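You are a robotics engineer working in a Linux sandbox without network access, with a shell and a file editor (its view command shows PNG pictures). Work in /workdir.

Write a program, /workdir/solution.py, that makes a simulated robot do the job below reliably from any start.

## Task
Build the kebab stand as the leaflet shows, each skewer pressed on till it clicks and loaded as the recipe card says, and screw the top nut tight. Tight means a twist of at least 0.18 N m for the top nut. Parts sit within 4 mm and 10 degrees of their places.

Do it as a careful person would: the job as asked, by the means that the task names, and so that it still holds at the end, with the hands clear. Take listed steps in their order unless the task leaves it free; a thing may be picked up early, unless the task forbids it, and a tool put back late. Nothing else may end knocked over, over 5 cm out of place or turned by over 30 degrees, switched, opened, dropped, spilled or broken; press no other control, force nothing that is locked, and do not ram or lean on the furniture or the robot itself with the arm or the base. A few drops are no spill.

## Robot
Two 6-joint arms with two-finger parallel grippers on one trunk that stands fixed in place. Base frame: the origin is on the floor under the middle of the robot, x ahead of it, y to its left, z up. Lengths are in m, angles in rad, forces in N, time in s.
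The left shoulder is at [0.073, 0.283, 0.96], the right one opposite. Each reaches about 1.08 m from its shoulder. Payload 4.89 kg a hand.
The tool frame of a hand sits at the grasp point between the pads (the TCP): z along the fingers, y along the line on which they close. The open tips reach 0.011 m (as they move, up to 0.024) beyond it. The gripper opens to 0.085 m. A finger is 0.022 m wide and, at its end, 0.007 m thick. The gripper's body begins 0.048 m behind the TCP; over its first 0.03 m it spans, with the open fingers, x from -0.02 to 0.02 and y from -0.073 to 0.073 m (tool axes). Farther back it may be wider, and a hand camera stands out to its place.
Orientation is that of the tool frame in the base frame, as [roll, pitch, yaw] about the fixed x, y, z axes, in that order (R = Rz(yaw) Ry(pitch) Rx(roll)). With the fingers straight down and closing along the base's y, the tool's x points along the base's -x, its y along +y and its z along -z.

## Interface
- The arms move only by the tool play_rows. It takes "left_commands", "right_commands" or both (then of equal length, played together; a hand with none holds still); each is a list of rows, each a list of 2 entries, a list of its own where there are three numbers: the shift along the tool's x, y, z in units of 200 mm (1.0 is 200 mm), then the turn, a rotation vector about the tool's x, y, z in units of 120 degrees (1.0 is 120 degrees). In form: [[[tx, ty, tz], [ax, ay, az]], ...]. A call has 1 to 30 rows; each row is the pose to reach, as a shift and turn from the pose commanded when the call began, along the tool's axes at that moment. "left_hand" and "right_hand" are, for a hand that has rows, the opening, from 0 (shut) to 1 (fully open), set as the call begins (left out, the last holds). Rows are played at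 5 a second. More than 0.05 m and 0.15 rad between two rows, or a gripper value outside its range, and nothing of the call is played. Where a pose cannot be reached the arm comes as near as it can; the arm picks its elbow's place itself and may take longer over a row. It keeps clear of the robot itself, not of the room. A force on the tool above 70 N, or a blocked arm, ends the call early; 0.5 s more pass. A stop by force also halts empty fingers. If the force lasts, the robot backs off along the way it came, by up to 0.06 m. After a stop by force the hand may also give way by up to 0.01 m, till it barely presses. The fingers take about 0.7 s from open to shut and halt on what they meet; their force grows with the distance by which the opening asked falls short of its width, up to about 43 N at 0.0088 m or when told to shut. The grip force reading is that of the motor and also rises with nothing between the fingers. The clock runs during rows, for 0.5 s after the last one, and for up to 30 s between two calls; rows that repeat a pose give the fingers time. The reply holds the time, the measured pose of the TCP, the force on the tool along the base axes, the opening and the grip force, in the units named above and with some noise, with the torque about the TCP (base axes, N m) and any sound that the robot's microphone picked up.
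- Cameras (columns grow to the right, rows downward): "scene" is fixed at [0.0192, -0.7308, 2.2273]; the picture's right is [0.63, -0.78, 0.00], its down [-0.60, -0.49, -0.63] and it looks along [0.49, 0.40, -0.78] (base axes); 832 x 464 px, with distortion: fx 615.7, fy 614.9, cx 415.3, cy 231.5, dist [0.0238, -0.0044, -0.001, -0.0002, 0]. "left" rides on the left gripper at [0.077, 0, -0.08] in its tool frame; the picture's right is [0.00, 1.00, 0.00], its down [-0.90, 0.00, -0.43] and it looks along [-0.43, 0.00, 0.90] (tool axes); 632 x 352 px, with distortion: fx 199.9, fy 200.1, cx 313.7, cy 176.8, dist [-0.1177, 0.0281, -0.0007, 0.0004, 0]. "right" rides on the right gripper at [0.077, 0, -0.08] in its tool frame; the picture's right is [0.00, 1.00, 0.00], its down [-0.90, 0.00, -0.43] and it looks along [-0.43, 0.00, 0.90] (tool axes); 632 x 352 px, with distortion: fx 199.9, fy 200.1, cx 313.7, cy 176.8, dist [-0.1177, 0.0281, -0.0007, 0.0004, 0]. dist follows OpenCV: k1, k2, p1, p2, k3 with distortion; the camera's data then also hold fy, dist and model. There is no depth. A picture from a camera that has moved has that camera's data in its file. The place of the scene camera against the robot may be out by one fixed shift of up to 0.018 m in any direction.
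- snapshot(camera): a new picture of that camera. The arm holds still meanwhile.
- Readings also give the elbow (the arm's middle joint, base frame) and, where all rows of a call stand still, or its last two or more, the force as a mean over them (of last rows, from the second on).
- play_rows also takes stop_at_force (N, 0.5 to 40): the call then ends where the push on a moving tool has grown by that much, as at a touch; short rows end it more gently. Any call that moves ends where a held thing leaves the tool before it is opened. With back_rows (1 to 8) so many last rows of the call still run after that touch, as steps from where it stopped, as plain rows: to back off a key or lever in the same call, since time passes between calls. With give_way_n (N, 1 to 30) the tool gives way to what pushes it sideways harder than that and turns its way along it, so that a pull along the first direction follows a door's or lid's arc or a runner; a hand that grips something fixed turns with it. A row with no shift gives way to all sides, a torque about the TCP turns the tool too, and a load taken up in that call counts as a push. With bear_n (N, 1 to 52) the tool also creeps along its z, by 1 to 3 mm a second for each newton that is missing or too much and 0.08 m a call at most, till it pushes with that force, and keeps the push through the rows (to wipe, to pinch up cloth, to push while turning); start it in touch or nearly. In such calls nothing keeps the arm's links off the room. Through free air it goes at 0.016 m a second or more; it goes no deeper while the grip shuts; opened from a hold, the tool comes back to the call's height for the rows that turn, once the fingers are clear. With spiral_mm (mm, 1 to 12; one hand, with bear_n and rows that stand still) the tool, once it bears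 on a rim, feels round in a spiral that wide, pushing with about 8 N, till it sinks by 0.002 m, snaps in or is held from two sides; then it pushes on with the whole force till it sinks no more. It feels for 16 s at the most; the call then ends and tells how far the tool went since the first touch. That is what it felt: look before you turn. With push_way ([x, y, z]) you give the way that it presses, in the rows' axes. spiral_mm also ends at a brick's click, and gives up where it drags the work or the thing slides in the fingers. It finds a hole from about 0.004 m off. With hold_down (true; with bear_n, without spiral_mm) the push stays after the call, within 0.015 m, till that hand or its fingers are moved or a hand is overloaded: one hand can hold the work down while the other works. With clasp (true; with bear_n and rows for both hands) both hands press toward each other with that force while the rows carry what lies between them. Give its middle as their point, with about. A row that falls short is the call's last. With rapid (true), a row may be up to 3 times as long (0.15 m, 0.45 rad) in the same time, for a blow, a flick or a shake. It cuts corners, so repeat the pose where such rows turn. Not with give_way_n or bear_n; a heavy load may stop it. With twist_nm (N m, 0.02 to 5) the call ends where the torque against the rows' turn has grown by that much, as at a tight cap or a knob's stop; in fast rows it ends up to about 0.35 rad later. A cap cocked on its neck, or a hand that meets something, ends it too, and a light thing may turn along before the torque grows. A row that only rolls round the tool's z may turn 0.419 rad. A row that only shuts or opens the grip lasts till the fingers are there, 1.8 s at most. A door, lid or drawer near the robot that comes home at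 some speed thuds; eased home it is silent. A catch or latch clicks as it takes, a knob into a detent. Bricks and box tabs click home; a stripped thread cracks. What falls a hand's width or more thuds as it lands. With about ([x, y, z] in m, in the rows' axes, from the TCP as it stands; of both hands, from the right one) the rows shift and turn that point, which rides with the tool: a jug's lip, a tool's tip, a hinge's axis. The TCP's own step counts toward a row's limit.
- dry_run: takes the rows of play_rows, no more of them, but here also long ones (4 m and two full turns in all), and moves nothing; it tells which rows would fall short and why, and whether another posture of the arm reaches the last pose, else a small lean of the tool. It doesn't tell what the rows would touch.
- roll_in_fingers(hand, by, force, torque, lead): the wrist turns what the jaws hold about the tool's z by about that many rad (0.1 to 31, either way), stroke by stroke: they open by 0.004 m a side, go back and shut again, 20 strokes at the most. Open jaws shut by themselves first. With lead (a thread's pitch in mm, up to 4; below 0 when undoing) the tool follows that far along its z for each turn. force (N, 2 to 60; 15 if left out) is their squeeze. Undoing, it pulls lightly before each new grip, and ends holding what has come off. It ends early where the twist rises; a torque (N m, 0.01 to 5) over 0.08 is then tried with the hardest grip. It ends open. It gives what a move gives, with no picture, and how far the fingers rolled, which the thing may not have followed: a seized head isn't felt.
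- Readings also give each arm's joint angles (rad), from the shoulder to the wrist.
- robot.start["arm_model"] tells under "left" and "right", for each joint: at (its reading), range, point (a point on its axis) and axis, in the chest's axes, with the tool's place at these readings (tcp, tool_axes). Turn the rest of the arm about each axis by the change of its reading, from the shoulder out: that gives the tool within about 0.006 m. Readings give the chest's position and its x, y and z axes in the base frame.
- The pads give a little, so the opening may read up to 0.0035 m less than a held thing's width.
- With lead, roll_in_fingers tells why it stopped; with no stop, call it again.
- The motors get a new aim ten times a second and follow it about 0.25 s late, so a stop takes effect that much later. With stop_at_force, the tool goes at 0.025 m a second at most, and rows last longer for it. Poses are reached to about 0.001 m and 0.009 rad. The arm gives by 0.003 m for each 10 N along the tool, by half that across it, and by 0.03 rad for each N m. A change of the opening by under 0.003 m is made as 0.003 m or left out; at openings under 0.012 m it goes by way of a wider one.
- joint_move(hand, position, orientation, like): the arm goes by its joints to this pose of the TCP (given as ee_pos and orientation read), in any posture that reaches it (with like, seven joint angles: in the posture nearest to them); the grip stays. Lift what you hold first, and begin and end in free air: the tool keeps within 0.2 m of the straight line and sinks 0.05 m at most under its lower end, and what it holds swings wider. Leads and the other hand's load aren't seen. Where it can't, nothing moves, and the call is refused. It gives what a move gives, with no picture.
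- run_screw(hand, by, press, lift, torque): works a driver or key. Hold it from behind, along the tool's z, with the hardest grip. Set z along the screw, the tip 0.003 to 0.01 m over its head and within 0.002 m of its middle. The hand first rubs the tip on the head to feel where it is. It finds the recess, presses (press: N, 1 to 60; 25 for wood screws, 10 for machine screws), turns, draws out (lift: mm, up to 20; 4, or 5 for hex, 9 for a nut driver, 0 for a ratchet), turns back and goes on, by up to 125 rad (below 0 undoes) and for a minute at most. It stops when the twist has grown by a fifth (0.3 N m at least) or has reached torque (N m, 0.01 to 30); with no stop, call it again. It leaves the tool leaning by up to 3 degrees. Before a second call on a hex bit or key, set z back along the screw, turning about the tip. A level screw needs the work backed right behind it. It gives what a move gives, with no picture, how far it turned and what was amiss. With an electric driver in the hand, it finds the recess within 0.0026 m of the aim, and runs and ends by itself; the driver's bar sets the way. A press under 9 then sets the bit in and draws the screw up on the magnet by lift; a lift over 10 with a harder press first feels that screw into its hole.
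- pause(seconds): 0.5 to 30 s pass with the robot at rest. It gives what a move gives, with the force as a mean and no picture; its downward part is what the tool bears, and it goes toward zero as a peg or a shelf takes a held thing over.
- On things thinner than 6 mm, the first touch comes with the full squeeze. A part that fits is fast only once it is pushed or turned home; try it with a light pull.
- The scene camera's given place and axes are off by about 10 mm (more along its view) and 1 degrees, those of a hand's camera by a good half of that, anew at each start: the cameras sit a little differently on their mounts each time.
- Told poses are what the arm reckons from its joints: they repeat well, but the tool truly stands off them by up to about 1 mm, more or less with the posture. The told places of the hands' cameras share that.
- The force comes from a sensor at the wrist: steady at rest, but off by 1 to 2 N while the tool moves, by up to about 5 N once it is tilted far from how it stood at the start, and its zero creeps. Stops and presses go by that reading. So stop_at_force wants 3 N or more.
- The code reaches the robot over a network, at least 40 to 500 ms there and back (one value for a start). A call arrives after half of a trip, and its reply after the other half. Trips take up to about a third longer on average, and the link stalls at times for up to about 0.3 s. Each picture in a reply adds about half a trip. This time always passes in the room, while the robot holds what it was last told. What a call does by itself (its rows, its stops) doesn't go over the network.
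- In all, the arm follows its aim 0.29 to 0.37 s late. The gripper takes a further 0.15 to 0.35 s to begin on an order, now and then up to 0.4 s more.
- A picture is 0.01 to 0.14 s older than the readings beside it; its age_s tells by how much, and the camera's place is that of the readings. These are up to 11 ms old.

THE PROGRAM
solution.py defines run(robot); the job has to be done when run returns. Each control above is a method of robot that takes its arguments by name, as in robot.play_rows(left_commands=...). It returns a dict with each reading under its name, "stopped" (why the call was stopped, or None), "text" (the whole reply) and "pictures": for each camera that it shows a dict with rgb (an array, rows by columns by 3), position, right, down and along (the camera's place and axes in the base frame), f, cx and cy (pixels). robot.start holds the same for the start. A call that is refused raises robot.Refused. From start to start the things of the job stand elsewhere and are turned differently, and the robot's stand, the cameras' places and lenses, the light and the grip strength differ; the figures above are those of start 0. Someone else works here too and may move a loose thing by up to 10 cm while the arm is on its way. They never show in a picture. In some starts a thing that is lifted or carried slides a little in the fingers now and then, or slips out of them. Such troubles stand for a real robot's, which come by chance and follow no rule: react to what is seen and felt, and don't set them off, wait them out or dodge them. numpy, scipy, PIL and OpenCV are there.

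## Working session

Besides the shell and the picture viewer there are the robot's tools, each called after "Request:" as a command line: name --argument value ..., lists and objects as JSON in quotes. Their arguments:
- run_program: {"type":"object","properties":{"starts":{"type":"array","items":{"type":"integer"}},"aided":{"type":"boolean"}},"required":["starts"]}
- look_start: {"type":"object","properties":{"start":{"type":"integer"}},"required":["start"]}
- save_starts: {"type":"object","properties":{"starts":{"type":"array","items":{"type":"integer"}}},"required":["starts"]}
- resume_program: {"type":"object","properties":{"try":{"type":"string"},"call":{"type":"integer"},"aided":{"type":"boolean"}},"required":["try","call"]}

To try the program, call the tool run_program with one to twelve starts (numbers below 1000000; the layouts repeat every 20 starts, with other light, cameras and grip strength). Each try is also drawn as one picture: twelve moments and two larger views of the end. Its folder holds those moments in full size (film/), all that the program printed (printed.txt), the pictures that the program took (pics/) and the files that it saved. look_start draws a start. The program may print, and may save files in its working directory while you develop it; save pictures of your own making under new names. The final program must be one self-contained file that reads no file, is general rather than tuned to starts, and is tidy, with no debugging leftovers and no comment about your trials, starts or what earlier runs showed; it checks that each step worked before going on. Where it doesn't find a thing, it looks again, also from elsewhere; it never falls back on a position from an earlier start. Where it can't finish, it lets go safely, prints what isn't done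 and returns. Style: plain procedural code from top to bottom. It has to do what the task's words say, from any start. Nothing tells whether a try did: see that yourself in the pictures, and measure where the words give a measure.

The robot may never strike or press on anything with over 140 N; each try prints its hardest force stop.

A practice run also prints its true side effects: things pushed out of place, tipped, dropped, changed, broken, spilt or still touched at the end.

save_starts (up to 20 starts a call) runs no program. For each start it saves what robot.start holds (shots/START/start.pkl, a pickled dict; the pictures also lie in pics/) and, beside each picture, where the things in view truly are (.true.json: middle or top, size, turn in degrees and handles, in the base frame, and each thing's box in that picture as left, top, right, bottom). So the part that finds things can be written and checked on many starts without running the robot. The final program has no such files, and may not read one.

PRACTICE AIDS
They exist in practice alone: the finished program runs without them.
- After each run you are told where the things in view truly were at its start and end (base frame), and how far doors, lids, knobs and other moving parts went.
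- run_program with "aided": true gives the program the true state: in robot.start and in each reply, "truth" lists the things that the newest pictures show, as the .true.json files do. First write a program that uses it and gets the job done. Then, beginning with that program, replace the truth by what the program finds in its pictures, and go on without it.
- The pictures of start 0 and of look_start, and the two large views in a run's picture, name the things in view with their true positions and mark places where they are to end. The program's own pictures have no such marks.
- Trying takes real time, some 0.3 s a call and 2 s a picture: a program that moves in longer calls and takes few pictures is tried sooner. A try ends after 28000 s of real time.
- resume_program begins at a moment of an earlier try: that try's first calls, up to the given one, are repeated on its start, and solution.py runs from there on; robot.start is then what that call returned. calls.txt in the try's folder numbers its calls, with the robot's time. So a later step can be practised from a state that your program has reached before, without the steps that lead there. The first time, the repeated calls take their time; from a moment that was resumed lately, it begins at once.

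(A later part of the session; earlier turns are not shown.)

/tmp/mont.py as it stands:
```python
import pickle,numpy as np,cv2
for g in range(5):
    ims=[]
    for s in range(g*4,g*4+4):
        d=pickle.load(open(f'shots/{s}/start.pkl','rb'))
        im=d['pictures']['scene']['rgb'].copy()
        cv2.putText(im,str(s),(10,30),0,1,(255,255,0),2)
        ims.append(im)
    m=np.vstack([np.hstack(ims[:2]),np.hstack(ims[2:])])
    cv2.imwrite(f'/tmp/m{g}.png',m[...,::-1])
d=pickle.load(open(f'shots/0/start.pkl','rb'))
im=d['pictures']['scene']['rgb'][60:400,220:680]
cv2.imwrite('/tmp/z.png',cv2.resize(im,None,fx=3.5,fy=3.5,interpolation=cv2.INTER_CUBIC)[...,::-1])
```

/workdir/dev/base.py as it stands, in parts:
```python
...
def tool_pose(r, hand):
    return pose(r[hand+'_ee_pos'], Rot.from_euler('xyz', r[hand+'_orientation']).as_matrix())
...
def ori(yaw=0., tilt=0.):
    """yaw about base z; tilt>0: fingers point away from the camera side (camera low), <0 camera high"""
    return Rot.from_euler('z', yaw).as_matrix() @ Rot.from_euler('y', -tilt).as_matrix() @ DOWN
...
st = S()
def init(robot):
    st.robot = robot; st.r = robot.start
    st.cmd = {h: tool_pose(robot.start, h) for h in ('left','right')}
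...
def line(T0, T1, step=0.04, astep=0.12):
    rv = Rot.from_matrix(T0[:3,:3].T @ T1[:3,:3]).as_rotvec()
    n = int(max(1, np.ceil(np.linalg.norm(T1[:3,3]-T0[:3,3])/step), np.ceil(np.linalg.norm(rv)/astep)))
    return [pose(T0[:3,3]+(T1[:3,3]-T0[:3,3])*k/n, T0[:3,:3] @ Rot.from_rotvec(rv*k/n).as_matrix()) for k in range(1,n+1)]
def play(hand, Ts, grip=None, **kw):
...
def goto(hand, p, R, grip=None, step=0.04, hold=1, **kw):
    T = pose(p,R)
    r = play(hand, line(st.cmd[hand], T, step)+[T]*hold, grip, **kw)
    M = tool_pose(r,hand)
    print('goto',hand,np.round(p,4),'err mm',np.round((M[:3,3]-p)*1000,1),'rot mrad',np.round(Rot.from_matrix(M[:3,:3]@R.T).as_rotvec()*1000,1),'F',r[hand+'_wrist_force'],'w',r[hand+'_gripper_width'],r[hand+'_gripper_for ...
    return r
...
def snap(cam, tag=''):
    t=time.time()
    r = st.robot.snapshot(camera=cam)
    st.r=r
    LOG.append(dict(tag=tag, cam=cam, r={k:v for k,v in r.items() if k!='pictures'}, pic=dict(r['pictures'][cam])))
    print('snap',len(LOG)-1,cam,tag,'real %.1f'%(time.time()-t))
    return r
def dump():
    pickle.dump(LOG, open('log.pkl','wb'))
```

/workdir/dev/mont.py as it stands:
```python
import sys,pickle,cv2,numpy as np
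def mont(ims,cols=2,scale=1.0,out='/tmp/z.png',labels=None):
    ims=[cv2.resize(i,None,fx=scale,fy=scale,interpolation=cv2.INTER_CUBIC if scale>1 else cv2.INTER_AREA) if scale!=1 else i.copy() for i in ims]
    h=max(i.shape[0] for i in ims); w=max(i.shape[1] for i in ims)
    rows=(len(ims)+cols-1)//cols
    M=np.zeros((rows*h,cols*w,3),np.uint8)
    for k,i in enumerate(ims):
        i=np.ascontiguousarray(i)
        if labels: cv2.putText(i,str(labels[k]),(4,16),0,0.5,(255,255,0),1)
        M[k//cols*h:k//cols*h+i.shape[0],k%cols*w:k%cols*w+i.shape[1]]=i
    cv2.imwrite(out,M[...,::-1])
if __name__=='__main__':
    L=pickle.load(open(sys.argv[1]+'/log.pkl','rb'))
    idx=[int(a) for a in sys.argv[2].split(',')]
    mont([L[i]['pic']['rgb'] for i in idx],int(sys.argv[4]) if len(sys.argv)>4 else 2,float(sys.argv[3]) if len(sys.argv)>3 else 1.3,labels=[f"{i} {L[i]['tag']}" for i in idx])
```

View /tmp/z.png

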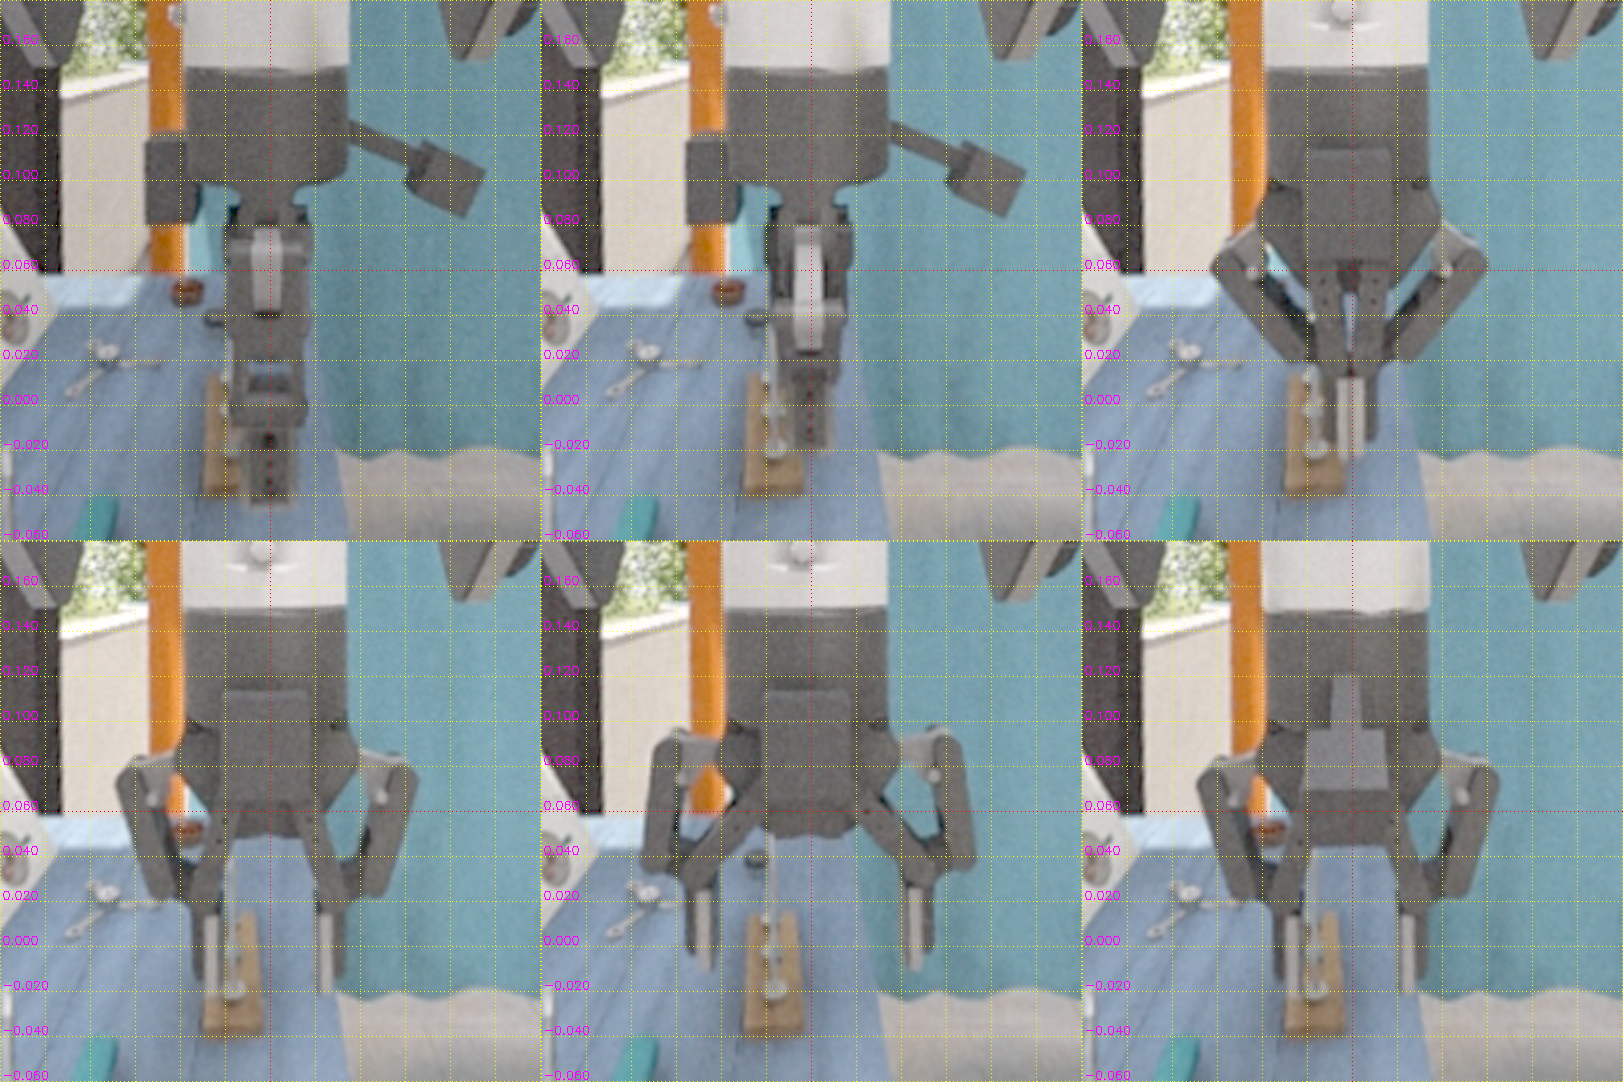

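```bash
cd /workdir/dev; cat > helpers.py <<'E'
def show(r,h):
    ex=[l[:60] if l.startswith('stopped in') else l for l in r['text'].split('\n') if not l.startswith(('left','right','chest','clock'))]
    print('   ',r['clock'],r[h+'_ee_pos'],r[h+'_orientation'],'F',r[h+'_wrist_force'],'T',r[h+'_ft_torque'],'w',r[h+'_gripper_width'],r[h+'_gripper_force'],ex)
def stay(h,n=3,grip=None,**kw):
    r=play(h,[st.cmd[h]]*n,grip,**kw); show(r,h); return r
def up(h,dz,grip=None):
    T=st.cmd[h].copy(); T[2,3]+=dz
    r=play(h,line(st.cmd[h],T,0.02)+[T],grip); st.cmd[h]=tool_pose(r,h); show(r,h)
def truth(cam,name):
    r=snap(cam,name)
    l=[t for t in r['truth'] if t['name'].startswith(name)]
    print('TRUTH',[(t['name'],t['centre'],t['yaw'],t['tilt']) for t in l]); return l
def post(cam):
    s=truth(cam,'kebab')[0]; a=np.radians(s['yaw'])
    return np.array(s['centre'][:2]) - 0.0295*np.array([np.cos(a),np.sin(a)]), a
E
cat > e5.py <<'E'
def run(robot):
    init(robot)
    h='right'
    goto('left',[0.6,0.35,1.05],ori(0))
    c=np.array([0.79,-0.0205])
    for sk,ang,yaw in (([0.692,-0.215],0,35),([0.6964,-0.265],120,-25),([0.7008,-0.315],-120,25)):
        goto(h,[*sk,0.95],ori(0),grip=0.25)
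        goto(h,[*sk,0.832],ori(0))
        stay(h,1,grip=0.0)
        goto(h,[*sk,0.85],ori(0),step=0.01); 
        goto(h,[*sk,0.96],ori(0))
        a=np.radians(ang); p=c+0.052*np.array([np.cos(a),np.sin(a)])
        R=ori(np.radians(yaw))
        if ang==-120: goto(h,[*p,0.96],R)
        else:
            goto(h,[*sk,1.01],ori(0)); goto(h,[*p,1.01],R)
        goto(h,[*p,0.852],R); snap(h,'over2')
        r=goto(h,[*p,0.825],R,step=0.003,hold=0,stop_at_force=4); show(r,h)
        for f in (10,20,30,40,50):
            r=stay(h,6,bear_n=f)
            if 'heard' in r: break
        up(h,0.002)
        stay(h,1,grip=0.25)
        up(h,0.12)
        post(h); truth(h,'upright')
    for fp,ang,yaw,off in (([0.634,0.029],-120,25,0.0),([0.669,0.131],-120,25,0.002)):
        zb=0.74 if off==0 else 0.748
        goto(h,[*fp,0.97],ori(0),grip=0.75)
        goto(h,[*fp,zb+0.028],ori(0))
        stay(h,1,grip=0.045/0.085); stay(h,2)
        goto(h,[*fp,0.97],ori(0)); snap(h,'held')
        a=np.radians(ang); p=c+0.052*np.array([np.cos(a),np.sin(a)])+[off,0]
        R=ori(np.radians(yaw))
        goto(h,[*p,0.97],R); goto(h,[*p,0.915],R); snap(h,'over')
        r=goto(h,[*p,0.838],R,step=0.005,hold=0,stop_at_force=4); show(r,h); snap(h,'on')
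        stay(h,3,grip=0.7)
        up(h,0.12); truth(h,'corn'); post(h)
    dump()
E
cat base.py helpers.py e5.py > ../solution.py
```

```text
(no output)
```

Request:
run_program --starts '[10]' --aided true

```text
start 10: the program ran to its end; ended at 149 s after 85 calls; force stops 0; side effects: none; picture: runs/007_start10/film.png
truly, at the start (base frame, m): kebab stand middle [0.79, -0.05, 0.826], turned -90.0 degrees; corn wheel middle [0.669, 0.131, 0.761], turned 28.0 degrees; onion round middle [0.929, 0.049, 0.748], turned 144.0 degrees; courgette round middle [0.969, 0.274, 0.749], turned -19.0 degrees; tomato chunk middle [0.883, 0.496, 0.751], turned 77.0 degrees; courgette round middle [0.868, 0.345, 0.757], turned -114.0 degrees; tomato chunk middle [0.82, 0.183, 0.759], turned 13.0 degrees; corn wheel middle [0.634, 0.029, 0.753], turned 21.0 degrees; onion round middle [0.742, 0.28, 0.756], turned 89.0 degrees; onion round middle [0.693, 0.398, 0.753], turned 10.0 degrees; courgette round middle [0.801, 0.111, 0.755], turned 19.0 degrees; tomato chunk middle [0.804, 0.433, 0.751], turned -27.0 degrees; corn wheel middle [0.664, 0.253, 0.761], turned -164.0 degrees; three-armed holder middle [0.852, -0.359, 0.749], turned -25.0 degrees; butter cup middle [0.779, -0.531, 0.751], turned -178.0 degrees; upright skewer middle [0.692, -0.215, 0.811], turned -85.0 degrees
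truly, at the end (base frame, m): kebab stand middle [0.791, -0.049, 0.826], turned -90.0 degrees; corn wheel middle [0.766, -0.065, 0.807], turned 54.0 degrees; onion round middle [0.929, 0.049, 0.748], turned 144.0 degrees; courgette round middle [0.969, 0.274, 0.749], turned -19.0 degrees; tomato chunk middle [0.883, 0.496, 0.751], turned 77.0 degrees; courgette round middle [0.868, 0.345, 0.757], turned -114.0 degrees; tomato chunk middle [0.82, 0.183, 0.759], turned 13.0 degrees; corn wheel middle [0.764, -0.066, 0.781], turned 46.0 degrees; onion round middle [0.742, 0.28, 0.756], turned 89.0 degrees; onion round middle [0.693, 0.398, 0.753], turned 10.0 degrees; courgette round middle [0.801, 0.111, 0.755], turned 19.0 degrees; tomato chunk middle [0.804, 0.433, 0.751], turned -27.0 degrees; corn wheel middle [0.664, 0.253, 0.761], turned -164.0 degrees; three-armed holder middle [0.852, -0.359, 0.749], turned -25.0 degrees; butter cup middle [0.779, -0.531, 0.751], turned -178.0 degrees; upright skewer middle [0.843, -0.02, 0.817], turned -48.0 degrees
-4.1  0.3 -6.7] F [0.4, -0.3, 0.1] w 0.048 9.8 stop None t 117.7 real 4.6 []
    117.7 [0.7646, -0.0652, 0.8379] [-3.138, -0.002, -2.712] F [0.4, -0.3, 0.1] T [0.03, 0.07, 0.0] w 0.048 9.8 []
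snap 11 right on real 1.4
    120.2 [0.7646, -0.0653, 0.8381] [-3.138, -0.002, -2.712] F [0.4, -0.4, 0.6] T [0.03, 0.08, 0.0] w 0.06 0.1 []
    122.6 [0.7644, -0.0657, 0.9581] [-3.138, -0.002, -2.711] F [0.0, -0.2, -0.1] T [0.01, 0.04, -0.02] w 0.06 0.0 []
snap 12 right corn real 0.9
TRUTH [('corn wheel', [0.669, 0.131, 0.761], 28.0, 0), ('corn wheel', [0.764, -0.066, 0.781], 46.0, 0), ('corn wheel', [0.664, 0.253, 0.761], -164.0, 0)]
snap 13 right kebab real 0.9
TRUTH [('kebab stand', [0.791, -0.049, 0.826], -90.0, 0)]
goto right [0.669 0.131 0.97 ] err mm [-0.4 -0.6  0.2] rot mrad [1.6 5.  1.6] F [0.8, -0.4, 0.0] w 0.064 0.0 stop None t 126.3 real 2.0 []
goto right [0.669 0.131 0.776] err mm [-0.3 -0.4  0.4] rot mrad [1.6 7.  1.6] F [0.0, -0.7, 0.1] w 0.064 0.0 stop None t 128.5 real 2.0 []
    130.1 [0.6687, 0.1306, 0.7763] [3.138, -0.005, -3.14] F [-0.1, -0.8, 0.0] T [0.1, 0.0, 0.01] w 0.0476 6.6 []
    131.4 [0.6687, 0.1306, 0.7763] [3.138, -0.005, -3.14] F [-0.1, -0.9, 0.1] T [0.1, 0.01, 0.0] w 0.0476 7.0 []
goto right [0.669 0.131 0.97 ] err mm [-0.5 -0.4  0. ] rot mrad [3.6 5.  1.6] F [0.4, -0.3, -0.3] w 0.0476 6.3 stop None t 133.6 real 2.9 []
snap 14 right held real 1.5
goto right [ 0.766  -0.0655  0.97  ] err mm [-0.2 -0.8  0. ] rot mrad [ 2.3 -1.1 -1.7] F [0.1, 0.0, -0.6] w 0.0476 7.1 stop None t 136.6 real 2.7 []
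goto right [ 0.766  -0.0655  0.915 ] err mm [-0.1 -0.3 -0.3] rot mrad [ 1.4  0.7 -1.7] F [0.3, -0.3, 0.4] w 0.0476 6.4 stop None t 138.1 real 1.6 []
snap 15 right over real 1.0
goto right [ 0.766  -0.0655  0.838 ] err mm [-0.4  0.1  0. ] rot mrad [ 1.4  0.7 -1.7] F [-0.3, -0.3, 0.1] w 0.0476 6.4 stop None t 142.9 real 6.3 []
    142.9 [0.7656, -0.0654, 0.838] [3.14, 0.0, -2.707] F [-0.3, -0.3, 0.1] T [0.03, 0.06, 0.01] w 0.0476 6.4 []
snap 16 right on real 1.5
    145.4 [0.7656, -0.0654, 0.838] [3.14, 0.002, -2.704] F [0.4, -0.4, 0.4] T [0.05, 0.06, 0.01] w 0.06 0.1 []
    147.8 [0.7656, -0.0658, 0.9578] [3.14, 0.002, -2.704] F [0.3, -0.8, -0.2] T [0.11, 0.06, -0.01] w 0.06 0.1 []
snap 17 right corn real 0.8
TRUTH [('corn wheel', [0.766, -0.065, 0.807], 54.0, 0), ('corn wheel', [0.764, -0.066, 0.781], 46.0, 0), ('corn wheel', [0.664, 0.253, 0.761], -164.0, 0)]
snap 18 right kebab real 1.0
TRUTH [('kebab stand', [0.791, -0.049, 0.826], -90.0, 0)]
```

```bash
cd /workdir/runs/007_start10; grep -v '^snap' printed.txt | grep -v "^goto.*stop None" | cut -c1-250; cat calls.txt | tail -1
```

```text
    7.1 [0.6918, -0.2147, 0.8319] [-3.141, -0.001, -3.142] F [-0.3, 0.4, 0.2] T [-0.09, -0.04, 0.0] w 0.0048 30.9 []
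goto right [ 0.842  -0.0205  0.825 ] err mm [-2.8 -2.6 22. ] rot mrad [ 0.4 -3.4 -9.3] F [-0.1, -0.2, 0.9] w 0.0048 31.0 stop stopped in row 4 (right hand): the force on the tool changed by as much as was asked; the commanded pose now lies on the row
    18.7 [0.8392, -0.0231, 0.847] [-3.14, 0.003, -2.54] F [-0.1, -0.2, 0.9] T [0.0, 0.0, 0.01] w 0.0048 31.0 ['stopped in row 4 (right hand): the force on the tool changed']
    20.9 [0.8394, -0.023, 0.847] [-3.14, 0.003, -2.54] F [-1.4, -0.9, 9.1] T [0.01, 0.08, 0.01] w 0.0048 31.4 []
    23.0 [0.8406, -0.0228, 0.8461] [-3.14, 0.012, -2.54] F [-1.3, -0.7, 19.8] T [0.08, 0.04, 0.01] w 0.0048 31.3 []
    25.2 [0.8404, -0.0227, 0.8433] [-3.136, 0.012, -2.539] F [-2.5, -2.1, 29.2] T [-0.01, 0.19, 0.02] w 0.0048 31.3 []
    27.4 [0.8406, -0.0226, 0.8431] [-3.136, 0.012, -2.539] F [-4.7, -3.0, 40.6] T [-0.02, 0.37, 0.03] w 0.0048 30.7 []
    29.6 [0.8411, -0.0226, 0.8431] [-3.14, 0.014, -2.538] F [-6.3, -3.1, 49.4] T [-0.01, 0.5, 0.03] w 0.0048 31.0 []
    30.9 [0.8411, -0.0223, 0.8431] [-3.137, 0.014, -2.538] F [-4.4, -3.5, 45.7] T [-0.11, 0.38, 0.02] w 0.0048 31.0 []
    33.2 [0.8424, -0.0215, 0.8421] [3.141, 0.017, -2.538] F [0.0, -0.2, 0.0] T [0.03, 0.01, 0.0] w 0.0208 0.1 []
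    35.5 [0.8408, -0.0228, 0.9367] [-3.139, 0.009, -2.538] F [-0.3, -0.3, -0.2] T [0.05, -0.05, -0.01] w 0.0208 0.0 []
TRUTH [('kebab stand', [0.79, -0.049, 0.826], -90.0, 0)]
TRUTH [('upright skewer', [0.842, -0.02, 0.817], -48.0, 0)]
    42.9 [0.6958, -0.2651, 0.8328] [-3.14, -0.003, -3.14] F [-0.1, 0.0, 0.0] T [0.02, 0.01, 0.0] w 0.0048 31.1 []
goto right [0.764  0.0245 0.825 ] err mm [-0.1  0.3 14. ] rot mrad [-2.   4.2 -0.3] F [0.3, -0.4, 0.7] w 0.0048 30.7 stop stopped in row 7 (right hand): the force on the tool changed by as much as was asked; the commanded pose now lies on the row's l
    55.5 [0.7639, 0.0248, 0.839] [-3.138, -0.003, 2.705] F [0.3, -0.4, 0.7] T [0.14, 0.04, -0.01] w 0.0048 30.7 ['stopped in row 7 (right hand): the force on the tool changed']
    57.7 [0.7639, 0.025, 0.8389] [-3.14, -0.004, 2.707] F [-0.2, -0.7, 9.4] T [0.1, 0.13, 0.0] w 0.0048 30.9 []
    59.9 [0.7635, 0.0253, 0.8375] [3.141, -0.002, 2.707] F [-3.5, 1.1, 19.6] T [0.0, 0.15, 0.01] w 0.0048 31.0 ['heard: snap']
    61.3 [0.7636, 0.0254, 0.8374] [-3.14, -0.002, 2.707] F [-5.5, -0.7, 17.1] T [0.0, 0.11, 0.01] w 0.0048 30.8 []
    63.3 [0.7636, 0.0254, 0.8374] [-3.138, -0.003, 2.705] F [0.3, 0.1, 0.3] T [-0.02, 0.07, 0.01] w 0.0208 0.0 []
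    65.7 [0.7643, 0.0244, 0.9488] [-3.14, -0.003, 2.705] F [0.4, -0.3, 0.2] T [0.03, 0.07, 0.0] w 0.0208 0.1 []
TRUTH [('kebab stand', [0.79, -0.05, 0.826], -90.0, 0)]
TRUTH [('upright skewer', [0.842, -0.02, 0.817], -48.0, 0)]
    73.5 [0.7003, -0.3153, 0.832] [-3.141, -0.002, -3.141] F [0.4, -0.6, 0.5] T [0.09, 0.09, -0.01] w 0.0048 30.5 []
goto right [ 0.764  -0.0655  0.825 ] err mm [-0.7 -0.4 13.3] rot mrad [2.4 3.3 3.3] F [0.4, -0.1, 1.1] w 0.0048 30.8 stop stopped in row 7 (right hand): the force on the tool changed by as much as was asked; the commanded pose now lies on the row's l
    84.2 [0.7633, -0.0659, 0.8383] [3.138, -0.002, -2.702] F [0.4, -0.1, 1.1] T [0.03, 0.05, -0.01] w 0.0048 30.8 ['stopped in row 7 (right hand): the force on the tool changed']
    86.4 [0.764, -0.0653, 0.8383] [3.14, 0.0, -2.702] F [-0.2, -0.6, 9.8] T [0.04, 0.13, -0.01] w 0.0048 31.2 []
    88.6 [0.7653, -0.0648, 0.8378] [-3.142, 0.005, -2.702] F [-0.2, -0.9, 18.4] T [0.01, 0.09, -0.01] w 0.0048 31.3 []
    90.8 [0.7638, -0.0655, 0.8333] [3.14, 0.015, -2.702] F [-9.7, -4.9, 28.8] T [0.17, -0.18, 0.01] w 0.0048 31.3 ['heard: snap']
    92.1 [0.7639, -0.0655, 0.8333] [3.14, 0.014, -2.702] F [-9.1, -4.6, 26.9] T [0.16, -0.19, -0.01] w 0.0048 30.9 []
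    94.5 [0.7639, -0.0656, 0.8335] [3.141, 0.019, -2.702] F [0.4, -0.2, 1.0] T [0.02, 0.09, -0.01] w 0.0208 0.1 []
    97.0 [0.7647, -0.0645, 0.9398] [3.14, 0.0, -2.702] F [0.3, -0.8, -0.3] T [0.11, 0.06, -0.03] w 0.0208 0.0 []
TRUTH [('kebab stand', [0.791, -0.049, 0.826], -90.0, 0)]
TRUTH [('upright skewer', [0.842, -0.02, 0.817], -48.0, 0)]
    104.9 [0.6347, 0.0289, 0.7682] [-3.136, 0.002, 3.138] F [0.4, -0.6, 0.2] T [0.05, 0.08, -0.01] w 0.048 9.7 []
    106.2 [0.6347, 0.0289, 0.7682] [-3.136, 0.002, 3.138] F [0.2, -0.6, 0.2] T [0.04, 0.05, -0.01] w 0.048 9.4 []
    117.7 [0.7646, -0.0652, 0.8379] [-3.138, -0.002, -2.712] F [0.4, -0.3, 0.1] T [0.03, 0.07, 0.0] w 0.048 9.8 []
    120.2 [0.7646, -0.0653, 0.8381] [-3.138, -0.002, -2.712] F [0.4, -0.4, 0.6] T [0.03, 0.08, 0.0] w 0.06 0.1 []
    122.6 [0.7644, -0.0657, 0.9581] [-3.138, -0.002, -2.711] F [0.0, -0.2, -0.1] T [0.01, 0.04, -0.02] w 0.06 0.0 []
TRUTH [('corn wheel', [0.669, 0.131, 0.761], 28.0, 0), ('corn wheel', [0.764, -0.066, 0.781], 46.0, 0), ('corn wheel', [0.664, 0.253, 0.761], -164.0, 0)]
TRUTH [('kebab stand', [0.791, -0.049, 0.826], -90.0, 0)]
    130.1 [0.6687, 0.1306, 0.7763] [3.138, -0.005, -3.14] F [-0.1, -0.8, 0.0] T [0.1, 0.0, 0.01] w 0.0476 6.6 []
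    131.4 [0.6687, 0.1306, 0.7763] [3.138, -0.005, -3.14] F [-0.1, -0.9, 0.1] T [0.1, 0.01, 0.0] w 0.0476 7.0 []
    142.9 [0.7656, -0.0654, 0.838] [3.14, 0.0, -2.707] F [-0.3, -0.3, 0.1] T [0.03, 0.06, 0.01] w 0.0476 6.4 []
    145.4 [0.7656, -0.0654, 0.838] [3.14, 0.002, -2.704] F [0.4, -0.4, 0.4] T [0.05, 0.06, 0.01] w 0.06 0.1 []
    147.8 [0.7656, -0.0658, 0.9578] [3.14, 0.002, -2.704] F [0.3, -0.8, -0.2] T [0.11, 0.06, -0.01] w 0.06 0.1 []
TRUTH [('corn wheel', [0.766, -0.065, 0.807], 54.0, 0), ('corn wheel', [0.764, -0.066, 0.781], 46.0, 0), ('corn wheel', [0.664, 0.253, 0.761], -164.0, 0)]
TRUTH [('kebab stand', [0.791, -0.049, 0.826], -90.0, 0)]
85 148.8 s snapshot
```

```bash
cd /workdir/dev; grep '^goto right \[ 0.842' ../runs/007_start10/printed.txt | cut -c1-150; cat > e6.py <<'E'
def run(robot):
    robot.start=robot.pause(seconds=0.5)
    init(robot)
    h='right'
    c,a=post(h)
    c=c+[-0.0003,-0.0005]
    hp=[0.852,-0.359]
    R=ori(np.radians(5))
    goto(h,[0.78,-0.2,0.98],R,grip=0.5)
    goto(h,[*hp,0.96],R)
    goto(h,[*hp,0.770],R); snap(h,'pre')
    stay(h,1,grip=0.0); 
    goto(h,[*hp,0.96],R); snap(h,'held')
    R=ori(np.radians(0+60))
    goto(h,[*c,0.96],R); goto(h,[*c,0.948],R); snap(h,'over')
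    r=goto(h,[*c,0.885],R,step=0.005,hold=0,stop_at_force=4); show(r,h); snap(h,'on')
    if r[h+'_ee_pos'][2]>0.9:
        r=stay(h,3,bear_n=8,spiral_mm=4); snap(h,'spiral')
    stay(h,1,grip=0.45); up(h,0.06); truth(h,'three'); c,a=post(h)
    c=c+[-0.0003,-0.0005]
    hp=[0.779,-0.531]
    R=ori(0)
    goto(h,[*hp,0.96],R,grip=0.85)
    goto(h,[*hp,0.768],R); snap(h,'pre')
    stay(h,1,grip=0.048/0.085); 
    goto(h,[*hp,0.96],R); snap(h,'held')
    goto(h,[*c,0.96],R); goto(h,[*c,0.946],R); snap(h,'over')
    r=goto(h,[*c,0.90],R,step=0.005,hold=0,stop_at_force=4); show(r,h); snap(h,'on')
    if r[h+'_ee_pos'][2]>0.92:
        r=stay(h,3,bear_n=8,spiral_mm=4); snap(h,'spiral')
    stay(h,1,grip=0.8); up(h,0.06); truth(h,'butter'); c,a=post(h)
    c=c+[-0.0003,-0.0005]
    hp=[0.7295,-0.4382]
    R=ori(np.radians(-25))
    goto(h,[*hp,0.96],R,grip=0.6)
    goto(h,[*hp,0.775],R); snap(h,'pre')
    stay(h,1,grip=0.0); 
    goto(h,[*hp,0.96],R); snap(h,'held')
    R=ori(0)
    goto(h,[*c,0.96],R); goto(h,[*c,0.953],R); snap(h,'over')
    r=goto(h,[*c,0.93],R,step=0.003,hold=0,stop_at_force=4); show(r,h); snap(h,'on')
    dump()
E
cat base.py helpers.py e6.py > ../solution.py
```

```text
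goto right [ 0.842  -0.0205  1.01  ] err mm [-3.6 -2.1  0.3] rot mrad [ 0.4 -3.4 -9.3] F [-0.8, 0.2, 0.2] w 0.0048 30.9 stop None t 14.3 real 2.7 []
goto right [ 0.842  -0.0205  0.852 ] err mm [-2.7 -2.8 -0.6] rot mrad [ 0.4 -3.4 -9.3] F [-0.1, 0.2, -0.3] w 0.0048 31.6 stop None t 16.3 real 2.2 []
goto right [ 0.842  -0.0205  0.825 ] err mm [-2.8 -2.6 22. ] rot mrad [ 0.4 -3.4 -9.3] F [-0.1, -0.2, 0.9] w 0.0048 31.0 stop stopped in row 4 (right 
```

Request:
resume_program --try "007_start10" --call 85 --aided true

```text
start 10: the program ran to its end; ended at 237 s after 46 calls; force stops 0; side effects: kebab knob is still touched; picture: runs/008_start10/film.png
truly, at the start (base frame, m): kebab stand middle [0.79, -0.05, 0.826], turned -90.0 degrees; corn wheel middle [0.669, 0.131, 0.761], turned 28.0 degrees; onion round middle [0.929, 0.049, 0.748], turned 144.0 degrees; courgette round middle [0.969, 0.274, 0.749], turned -19.0 degrees; tomato chunk middle [0.883, 0.496, 0.751], turned 77.0 degrees; courgette round middle [0.868, 0.345, 0.757], turned -114.0 degrees; tomato chunk middle [0.82, 0.183, 0.759], turned 13.0 degrees; corn wheel middle [0.634, 0.029, 0.753], turned 21.0 degrees; onion round middle [0.742, 0.28, 0.756], turned 89.0 degrees; onion round middle [0.693, 0.398, 0.753], turned 10.0 degrees; courgette round middle [0.801, 0.111, 0.755], turned 19.0 degrees; tomato chunk middle [0.804, 0.433, 0.751], turned -27.0 degrees; corn wheel middle [0.664, 0.253, 0.761], turned -164.0 degrees; three-armed holder middle [0.852, -0.359, 0.749], turned -25.0 degrees; butter cup middle [0.779, -0.531, 0.751], turned -178.0 degrees; upright skewer middle [0.692, -0.215, 0.811], turned -85.0 degrees
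truly, at the end (base frame, m): kebab stand middle [0.791, -0.05, 0.826], turned -90.0 degrees; corn wheel middle [0.766, -0.065, 0.807], turned 54.0 degrees; onion round middle [0.929, 0.049, 0.748], turned 144.0 degrees; courgette round middle [0.969, 0.274, 0.749], turned -19.0 degrees; tomato chunk middle [0.883, 0.496, 0.751], turned 77.0 degrees; courgette round middle [0.868, 0.345, 0.757], turned -114.0 degrees; tomato chunk middle [0.82, 0.183, 0.759], turned 13.0 degrees; corn wheel middle [0.764, -0.066, 0.781], turned 46.0 degrees; onion round middle [0.742, 0.28, 0.756], turned 89.0 degrees; onion round middle [0.693, 0.398, 0.753], turned 10.0 degrees; courgette round middle [0.801, 0.111, 0.755], turned 19.0 degrees; tomato chunk middle [0.804, 0.433, 0.751], turned -27.0 degrees; corn wheel middle [0.664, 0.253, 0.761], turned -164.0 degrees; three-armed holder middle [0.852, -0.356, 0.749], turned -25.0 degrees; butter cup middle [0.792, -0.02, 0.871], turned -171.0 degrees; upright skewer middle [0.843, -0.02, 0.817], turned -48.0 degrees
 2.5 []
snap 9 right held real 1.0
goto right [ 0.7907 -0.02    0.96  ] err mm [-0.1 -0.2 -0.5] rot mrad [ 2.6 -2.   0.6] F [0.3, -0.3, -0.4] w 0.0532 19.0 stop None t 207.7 real 5.0 []
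goto right [ 0.7907 -0.02    0.946 ] err mm [-0.  -0.7 -0.4] rot mrad [ 2.6 -2.  -1.6] F [-0.1, -0.1, -0.5] w 0.0532 18.8 stop None t 209.1 real 1.7 []
snap 10 right over real 1.4
goto right [ 0.7907 -0.02    0.9   ] err mm [-0.6  0.  -0.5] rot mrad [ 2.6 -2.  -1.6] F [-0.5, 0.1, -0.1] w 0.0532 18.4 stop None t 212.6 real 4.6 []
    212.6 [0.7901, -0.02, 0.8995] [3.139, 0.002, 3.14] F [-0.5, 0.1, -0.1] T [0.02, -0.01, -0.01] w 0.0532 18.4 []
snap 11 right on real 1.3
    214.7 [0.7901, -0.02, 0.8997] [3.139, 0.002, 3.14] F [0.0, 0.0, 0.5] T [0.0, 0.01, 0.0] w 0.0684 0.1 []
    216.7 [0.79, -0.0201, 0.9593] [3.139, 0.002, 3.14] F [0.6, -0.4, 0.2] T [0.06, 0.08, -0.02] w 0.0684 0.1 []
snap 12 right butter real 0.9
TRUTH [('butter cup', [0.791, -0.02, 0.871], -171.0, 0)]
snap 13 right kebab real 0.9
TRUTH [('kebab stand', [0.791, -0.049, 0.826], -90.0, 0)]
goto right [ 0.7295 -0.4382  0.96  ] err mm [ 0.  -0.5  0.7] rot mrad [ 0.5 -0.3 -0.3] F [0.1, -0.3, 0.0] w 0.0512 0.0 stop None t 221.4 real 2.8 []
goto right [ 0.7295 -0.4382  0.775 ] err mm [-0.1  0.6  0.8] rot mrad [0.5 2.  1.7] F [-0.3, -0.6, 0.3] w 0.0512 0.2 stop None t 223.6 real 2.0 []
snap 14 right pre real 0.9
    226.5 [0.7294, -0.4376, 0.7761] [3.142, -0.002, 2.707] F [-0.2, -0.4, 0.5] T [0.04, -0.02, -0.01] w 0.034 33.6 []
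goto right [ 0.7295 -0.4382  0.96  ] err mm [-0.6  0.   0.6] rot mrad [0.5 2.  1.7] F [0.5, -0.1, -0.5] w 0.034 33.6 stop None t 228.7 real 2.7 []
snap 15 right held real 0.9
goto right [ 0.7907 -0.02    0.96  ] err mm [ 0.2 -0.1  0. ] rot mrad [-1.6 -0.   0.6] F [0.3, -1.0, -0.1] w 0.034 33.4 stop None t 232.6 real 4.5 []
goto right [ 0.7907 -0.02    0.953 ] err mm [ 0.4 -0.4  0.4] rot mrad [-1.6 -2.   0.6] F [0.0, -0.8, -0.1] w 0.034 33.3 stop None t 234.0 real 1.6 []
snap 16 right over real 1.5
goto right [ 0.7907 -0.02    0.93  ] err mm [ 0.1 -0.1 11.8] rot mrad [-1.6 -0.   0.6] F [0.4, 0.2, 0.8] w 0.034 33.0 stop stopped in row 6 (right hand): the force on the tool changed by as much as was asked; the commanded pose now lies on the row's line, as far along as the tool got t 236.6 real 3.4 []
    236.6 [0.7908, -0.0201, 0.9418] [-3.14, 0.0, -3.141] F [0.4, 0.2, 0.8] T [0.0, 0.05, 0.02] w 0.034 33.0 ['stopped in row 6 (right hand): the force on the tool changed']
snap 17 right on real 1.4
```

```bash
cd /workdir/runs/008*; grep -v '^snap' printed.txt | grep -v "^goto.*stop None" | cut -c1-350; cat calls.txt | tail -1
```

```text
TRUTH [('kebab stand', [0.791, -0.049, 0.826], -90.0, 0)]
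    159.9 [0.8537, -0.3575, 0.7817] [-3.142, 0.005, -3.055] F [-2.3, 2.9, 22.2] T [0.09, 0.25, -0.05] w 0.0 23.6 []
goto right [ 0.852 -0.359  0.96 ] err mm [-1.000e-01  7.000e-01 -1.028e+02] rot mrad [ 0.7 -0.9  0.3] F [0.0, 0.2, -0.2] w 0.0 18.7 stop stopped in row 3 (right hand): the held thing left the tool; the commanded pose is now the measured one t 161.2 real 2.3 []
goto right [ 0.7907 -0.02    0.885 ] err mm [ 0.3 -0.5 50.9] rot mrad [-1.4  1.5  2.4] F [0.0, -0.2, 1.5] w 0.0 19.0 stop stopped in row 5 (right hand): the force on the tool changed by as much as was asked; the commanded pose now lies on the row's line, as far along as the tool got t 168.5 real 2.3 []
    168.5 [0.791, -0.0205, 0.9359] [3.141, -0.002, -2.092] F [0.0, -0.2, 1.5] T [-0.01, 0.06, 0.01] w 0.0 19.0 ['stopped in row 5 (right hand): the force on the tool changed']
    186.7 [0.7918, -0.0228, 0.9355] [-3.138, 0.005, -2.092] F [1.8, 1.7, 8.8] T [0.05, 0.05, -0.02] w 0.0 19.2 ['the right tool went since the first touch: [0.001, -0.0024, -0.0001]']
    189.5 [0.7916, -0.0229, 0.9356] [-3.14, 0.005, -2.092] F [0.3, -0.1, 0.2] T [0.0, 0.05, 0.0] w 0.038 0.1 []
    191.4 [0.7917, -0.0235, 0.9913] [-3.14, -0.002, -2.092] F [0.4, -0.5, -0.1] T [0.05, 0.07, -0.01] w 0.038 0.0 []
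TRUTH [('three-armed holder', [0.852, -0.356, 0.749], -25.0, 0)]
TRUTH [('kebab stand', [0.791, -0.049, 0.826], -90.0, 0)]
    201.0 [0.7778, -0.5307, 0.7668] [3.141, 0.002, 3.14] F [0.5, -0.3, -0.1] T [0.03, 0.07, 0.0] w 0.0536 20.2 []
    212.6 [0.7901, -0.02, 0.8995] [3.139, 0.002, 3.14] F [-0.5, 0.1, -0.1] T [0.02, -0.01, -0.01] w 0.0532 18.4 []
    214.7 [0.7901, -0.02, 0.8997] [3.139, 0.002, 3.14] F [0.0, 0.0, 0.5] T [0.0, 0.01, 0.0] w 0.0684 0.1 []
    216.7 [0.79, -0.0201, 0.9593] [3.139, 0.002, 3.14] F [0.6, -0.4, 0.2] T [0.06, 0.08, -0.02] w 0.0684 0.1 []
TRUTH [('butter cup', [0.791, -0.02, 0.871], -171.0, 0)]
TRUTH [('kebab stand', [0.791, -0.049, 0.826], -90.0, 0)]
    226.5 [0.7294, -0.4376, 0.7761] [3.142, -0.002, 2.707] F [-0.2, -0.4, 0.5] T [0.04, -0.02, -0.01] w 0.034 33.6 []
goto right [ 0.7907 -0.02    0.93  ] err mm [ 0.1 -0.1 11.8] rot mrad [-1.6 -0.   0.6] F [0.4, 0.2, 0.8] w 0.034 33.0 stop stopped in row 6 (right hand): the force on the tool changed by as much as was asked; the commanded pose now lies on the row's line, as far along as the tool got t 236.6 real 3.4 []
    236.6 [0.7908, -0.0201, 0.9418] [-3.14, 0.0, -3.141] F [0.4, 0.2, 0.8] T [0.0, 0.05, 0.02] w 0.034 33.0 ['stopped in row 6 (right hand): the force on the tool changed']
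131 236.9 s snapshot
```

```bash
cd /workdir/runs/008*; head -12 printed.txt | cut -c1-200; python /workdir/dev/mont.py . 1,2,9,10,15,16 1.3
```

```text
snap 0 right kebab real 0.8
TRUTH [('kebab stand', [0.791, -0.049, 0.826], -90.0, 0)]
goto right [ 0.78 -0.2   0.98] err mm [0.5 0.2 0.4] rot mrad [3.6 0.3 0.3] F [0.4, -0.2, 0.2] w 0.0432 0.1 stop None t 152.9 real 1.8 []
goto right [ 0.852 -0.359  0.96 ] err mm [ 0.3 -0.2  0. ] rot mrad [3.4 2.3 0.3] F [0.4, 0.0, 0.0] w 0.0432 0.0 stop None t 155.2 real 1.6 []
goto right [ 0.852 -0.359  0.77 ] err mm [ 1.4 -2.3  7.9] rot mrad [-13.3  -4.2   0.3] F [-0.7, -5.6, 17.1] w 0.0452 5.0 stop None t 157.3 real 1.9 []
snap 1 right pre real 1.1
    159.9 [0.8537, -0.3575, 0.7817] [-3.142, 0.005, -3.055] F [-2.3, 2.9, 22.2] T [0.09, 0.25, -0.05] w 0.0 23.6 []
goto right [ 0.852 -0.359  0.96 ] err mm [-1.000e-01  7.000e-01 -1.028e+02] rot mrad [ 0.7 -0.9  0.3] F [0.0, 0.2, -0.2] w 0.0 18.7 stop stopped in row 3 (right hand): the held thing left the tool; th
snap 2 right held real 0.8
goto right [ 0.7907 -0.02    0.96  ] err mm [-0.4  0.  -0.9] rot mrad [-1.7 -0.9  3.4] F [-0.2, -0.8, 0.0] w 0.0 19.4 stop None t 164.7 real 2.4 []
goto right [ 0.7907 -0.02    0.948 ] err mm [ 0.2 -0.6 -0.6] rot mrad [-1.4  1.5  2.4] F [0.3, 0.0, 0.6] w 0.0 19.4 stop None t 166.1 real 1.1 []
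snap 3 right over real 1.0
```

View /tmp/z.png

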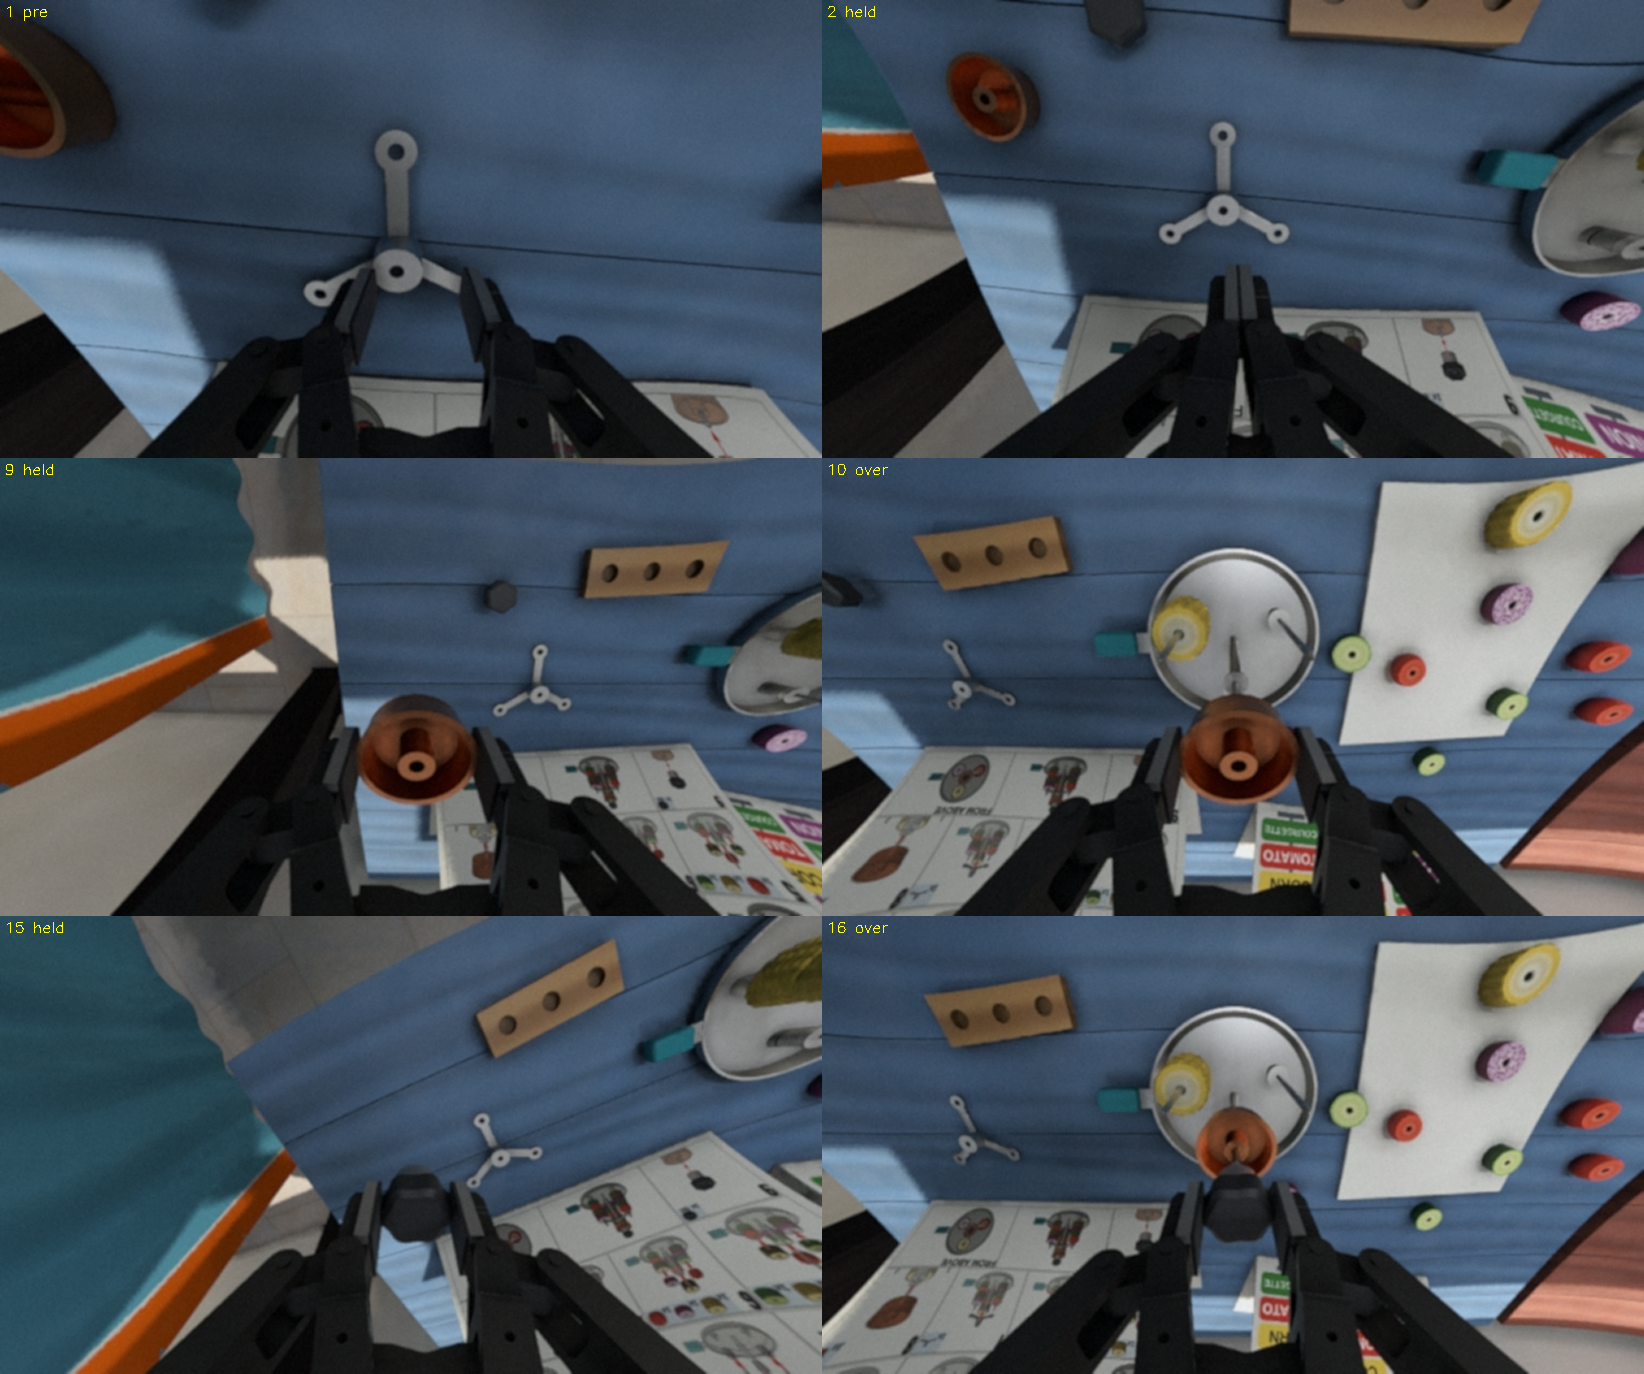

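```bash
cd /workdir/dev; sed -i 's/hp=\[0.852,-0.359\]/hp=[0.8465,-0.3708]/; s/^    dump()$//' e6.py; cat >> e6.py <<'E'
    r=stay(h,3,bear_n=5)
    for k in range(5):
        r=robot.roll_in_fingers(hand=h,by=6.28,force=15,torque=0.07,lead=1.0); show(r,h); post(h)
        if 'twist' in r['text']: break
    snap(h,'rolled')
    dump()
E
cat base.py helpers.py e6.py > ../solution.py
```

```text
(no output)
```

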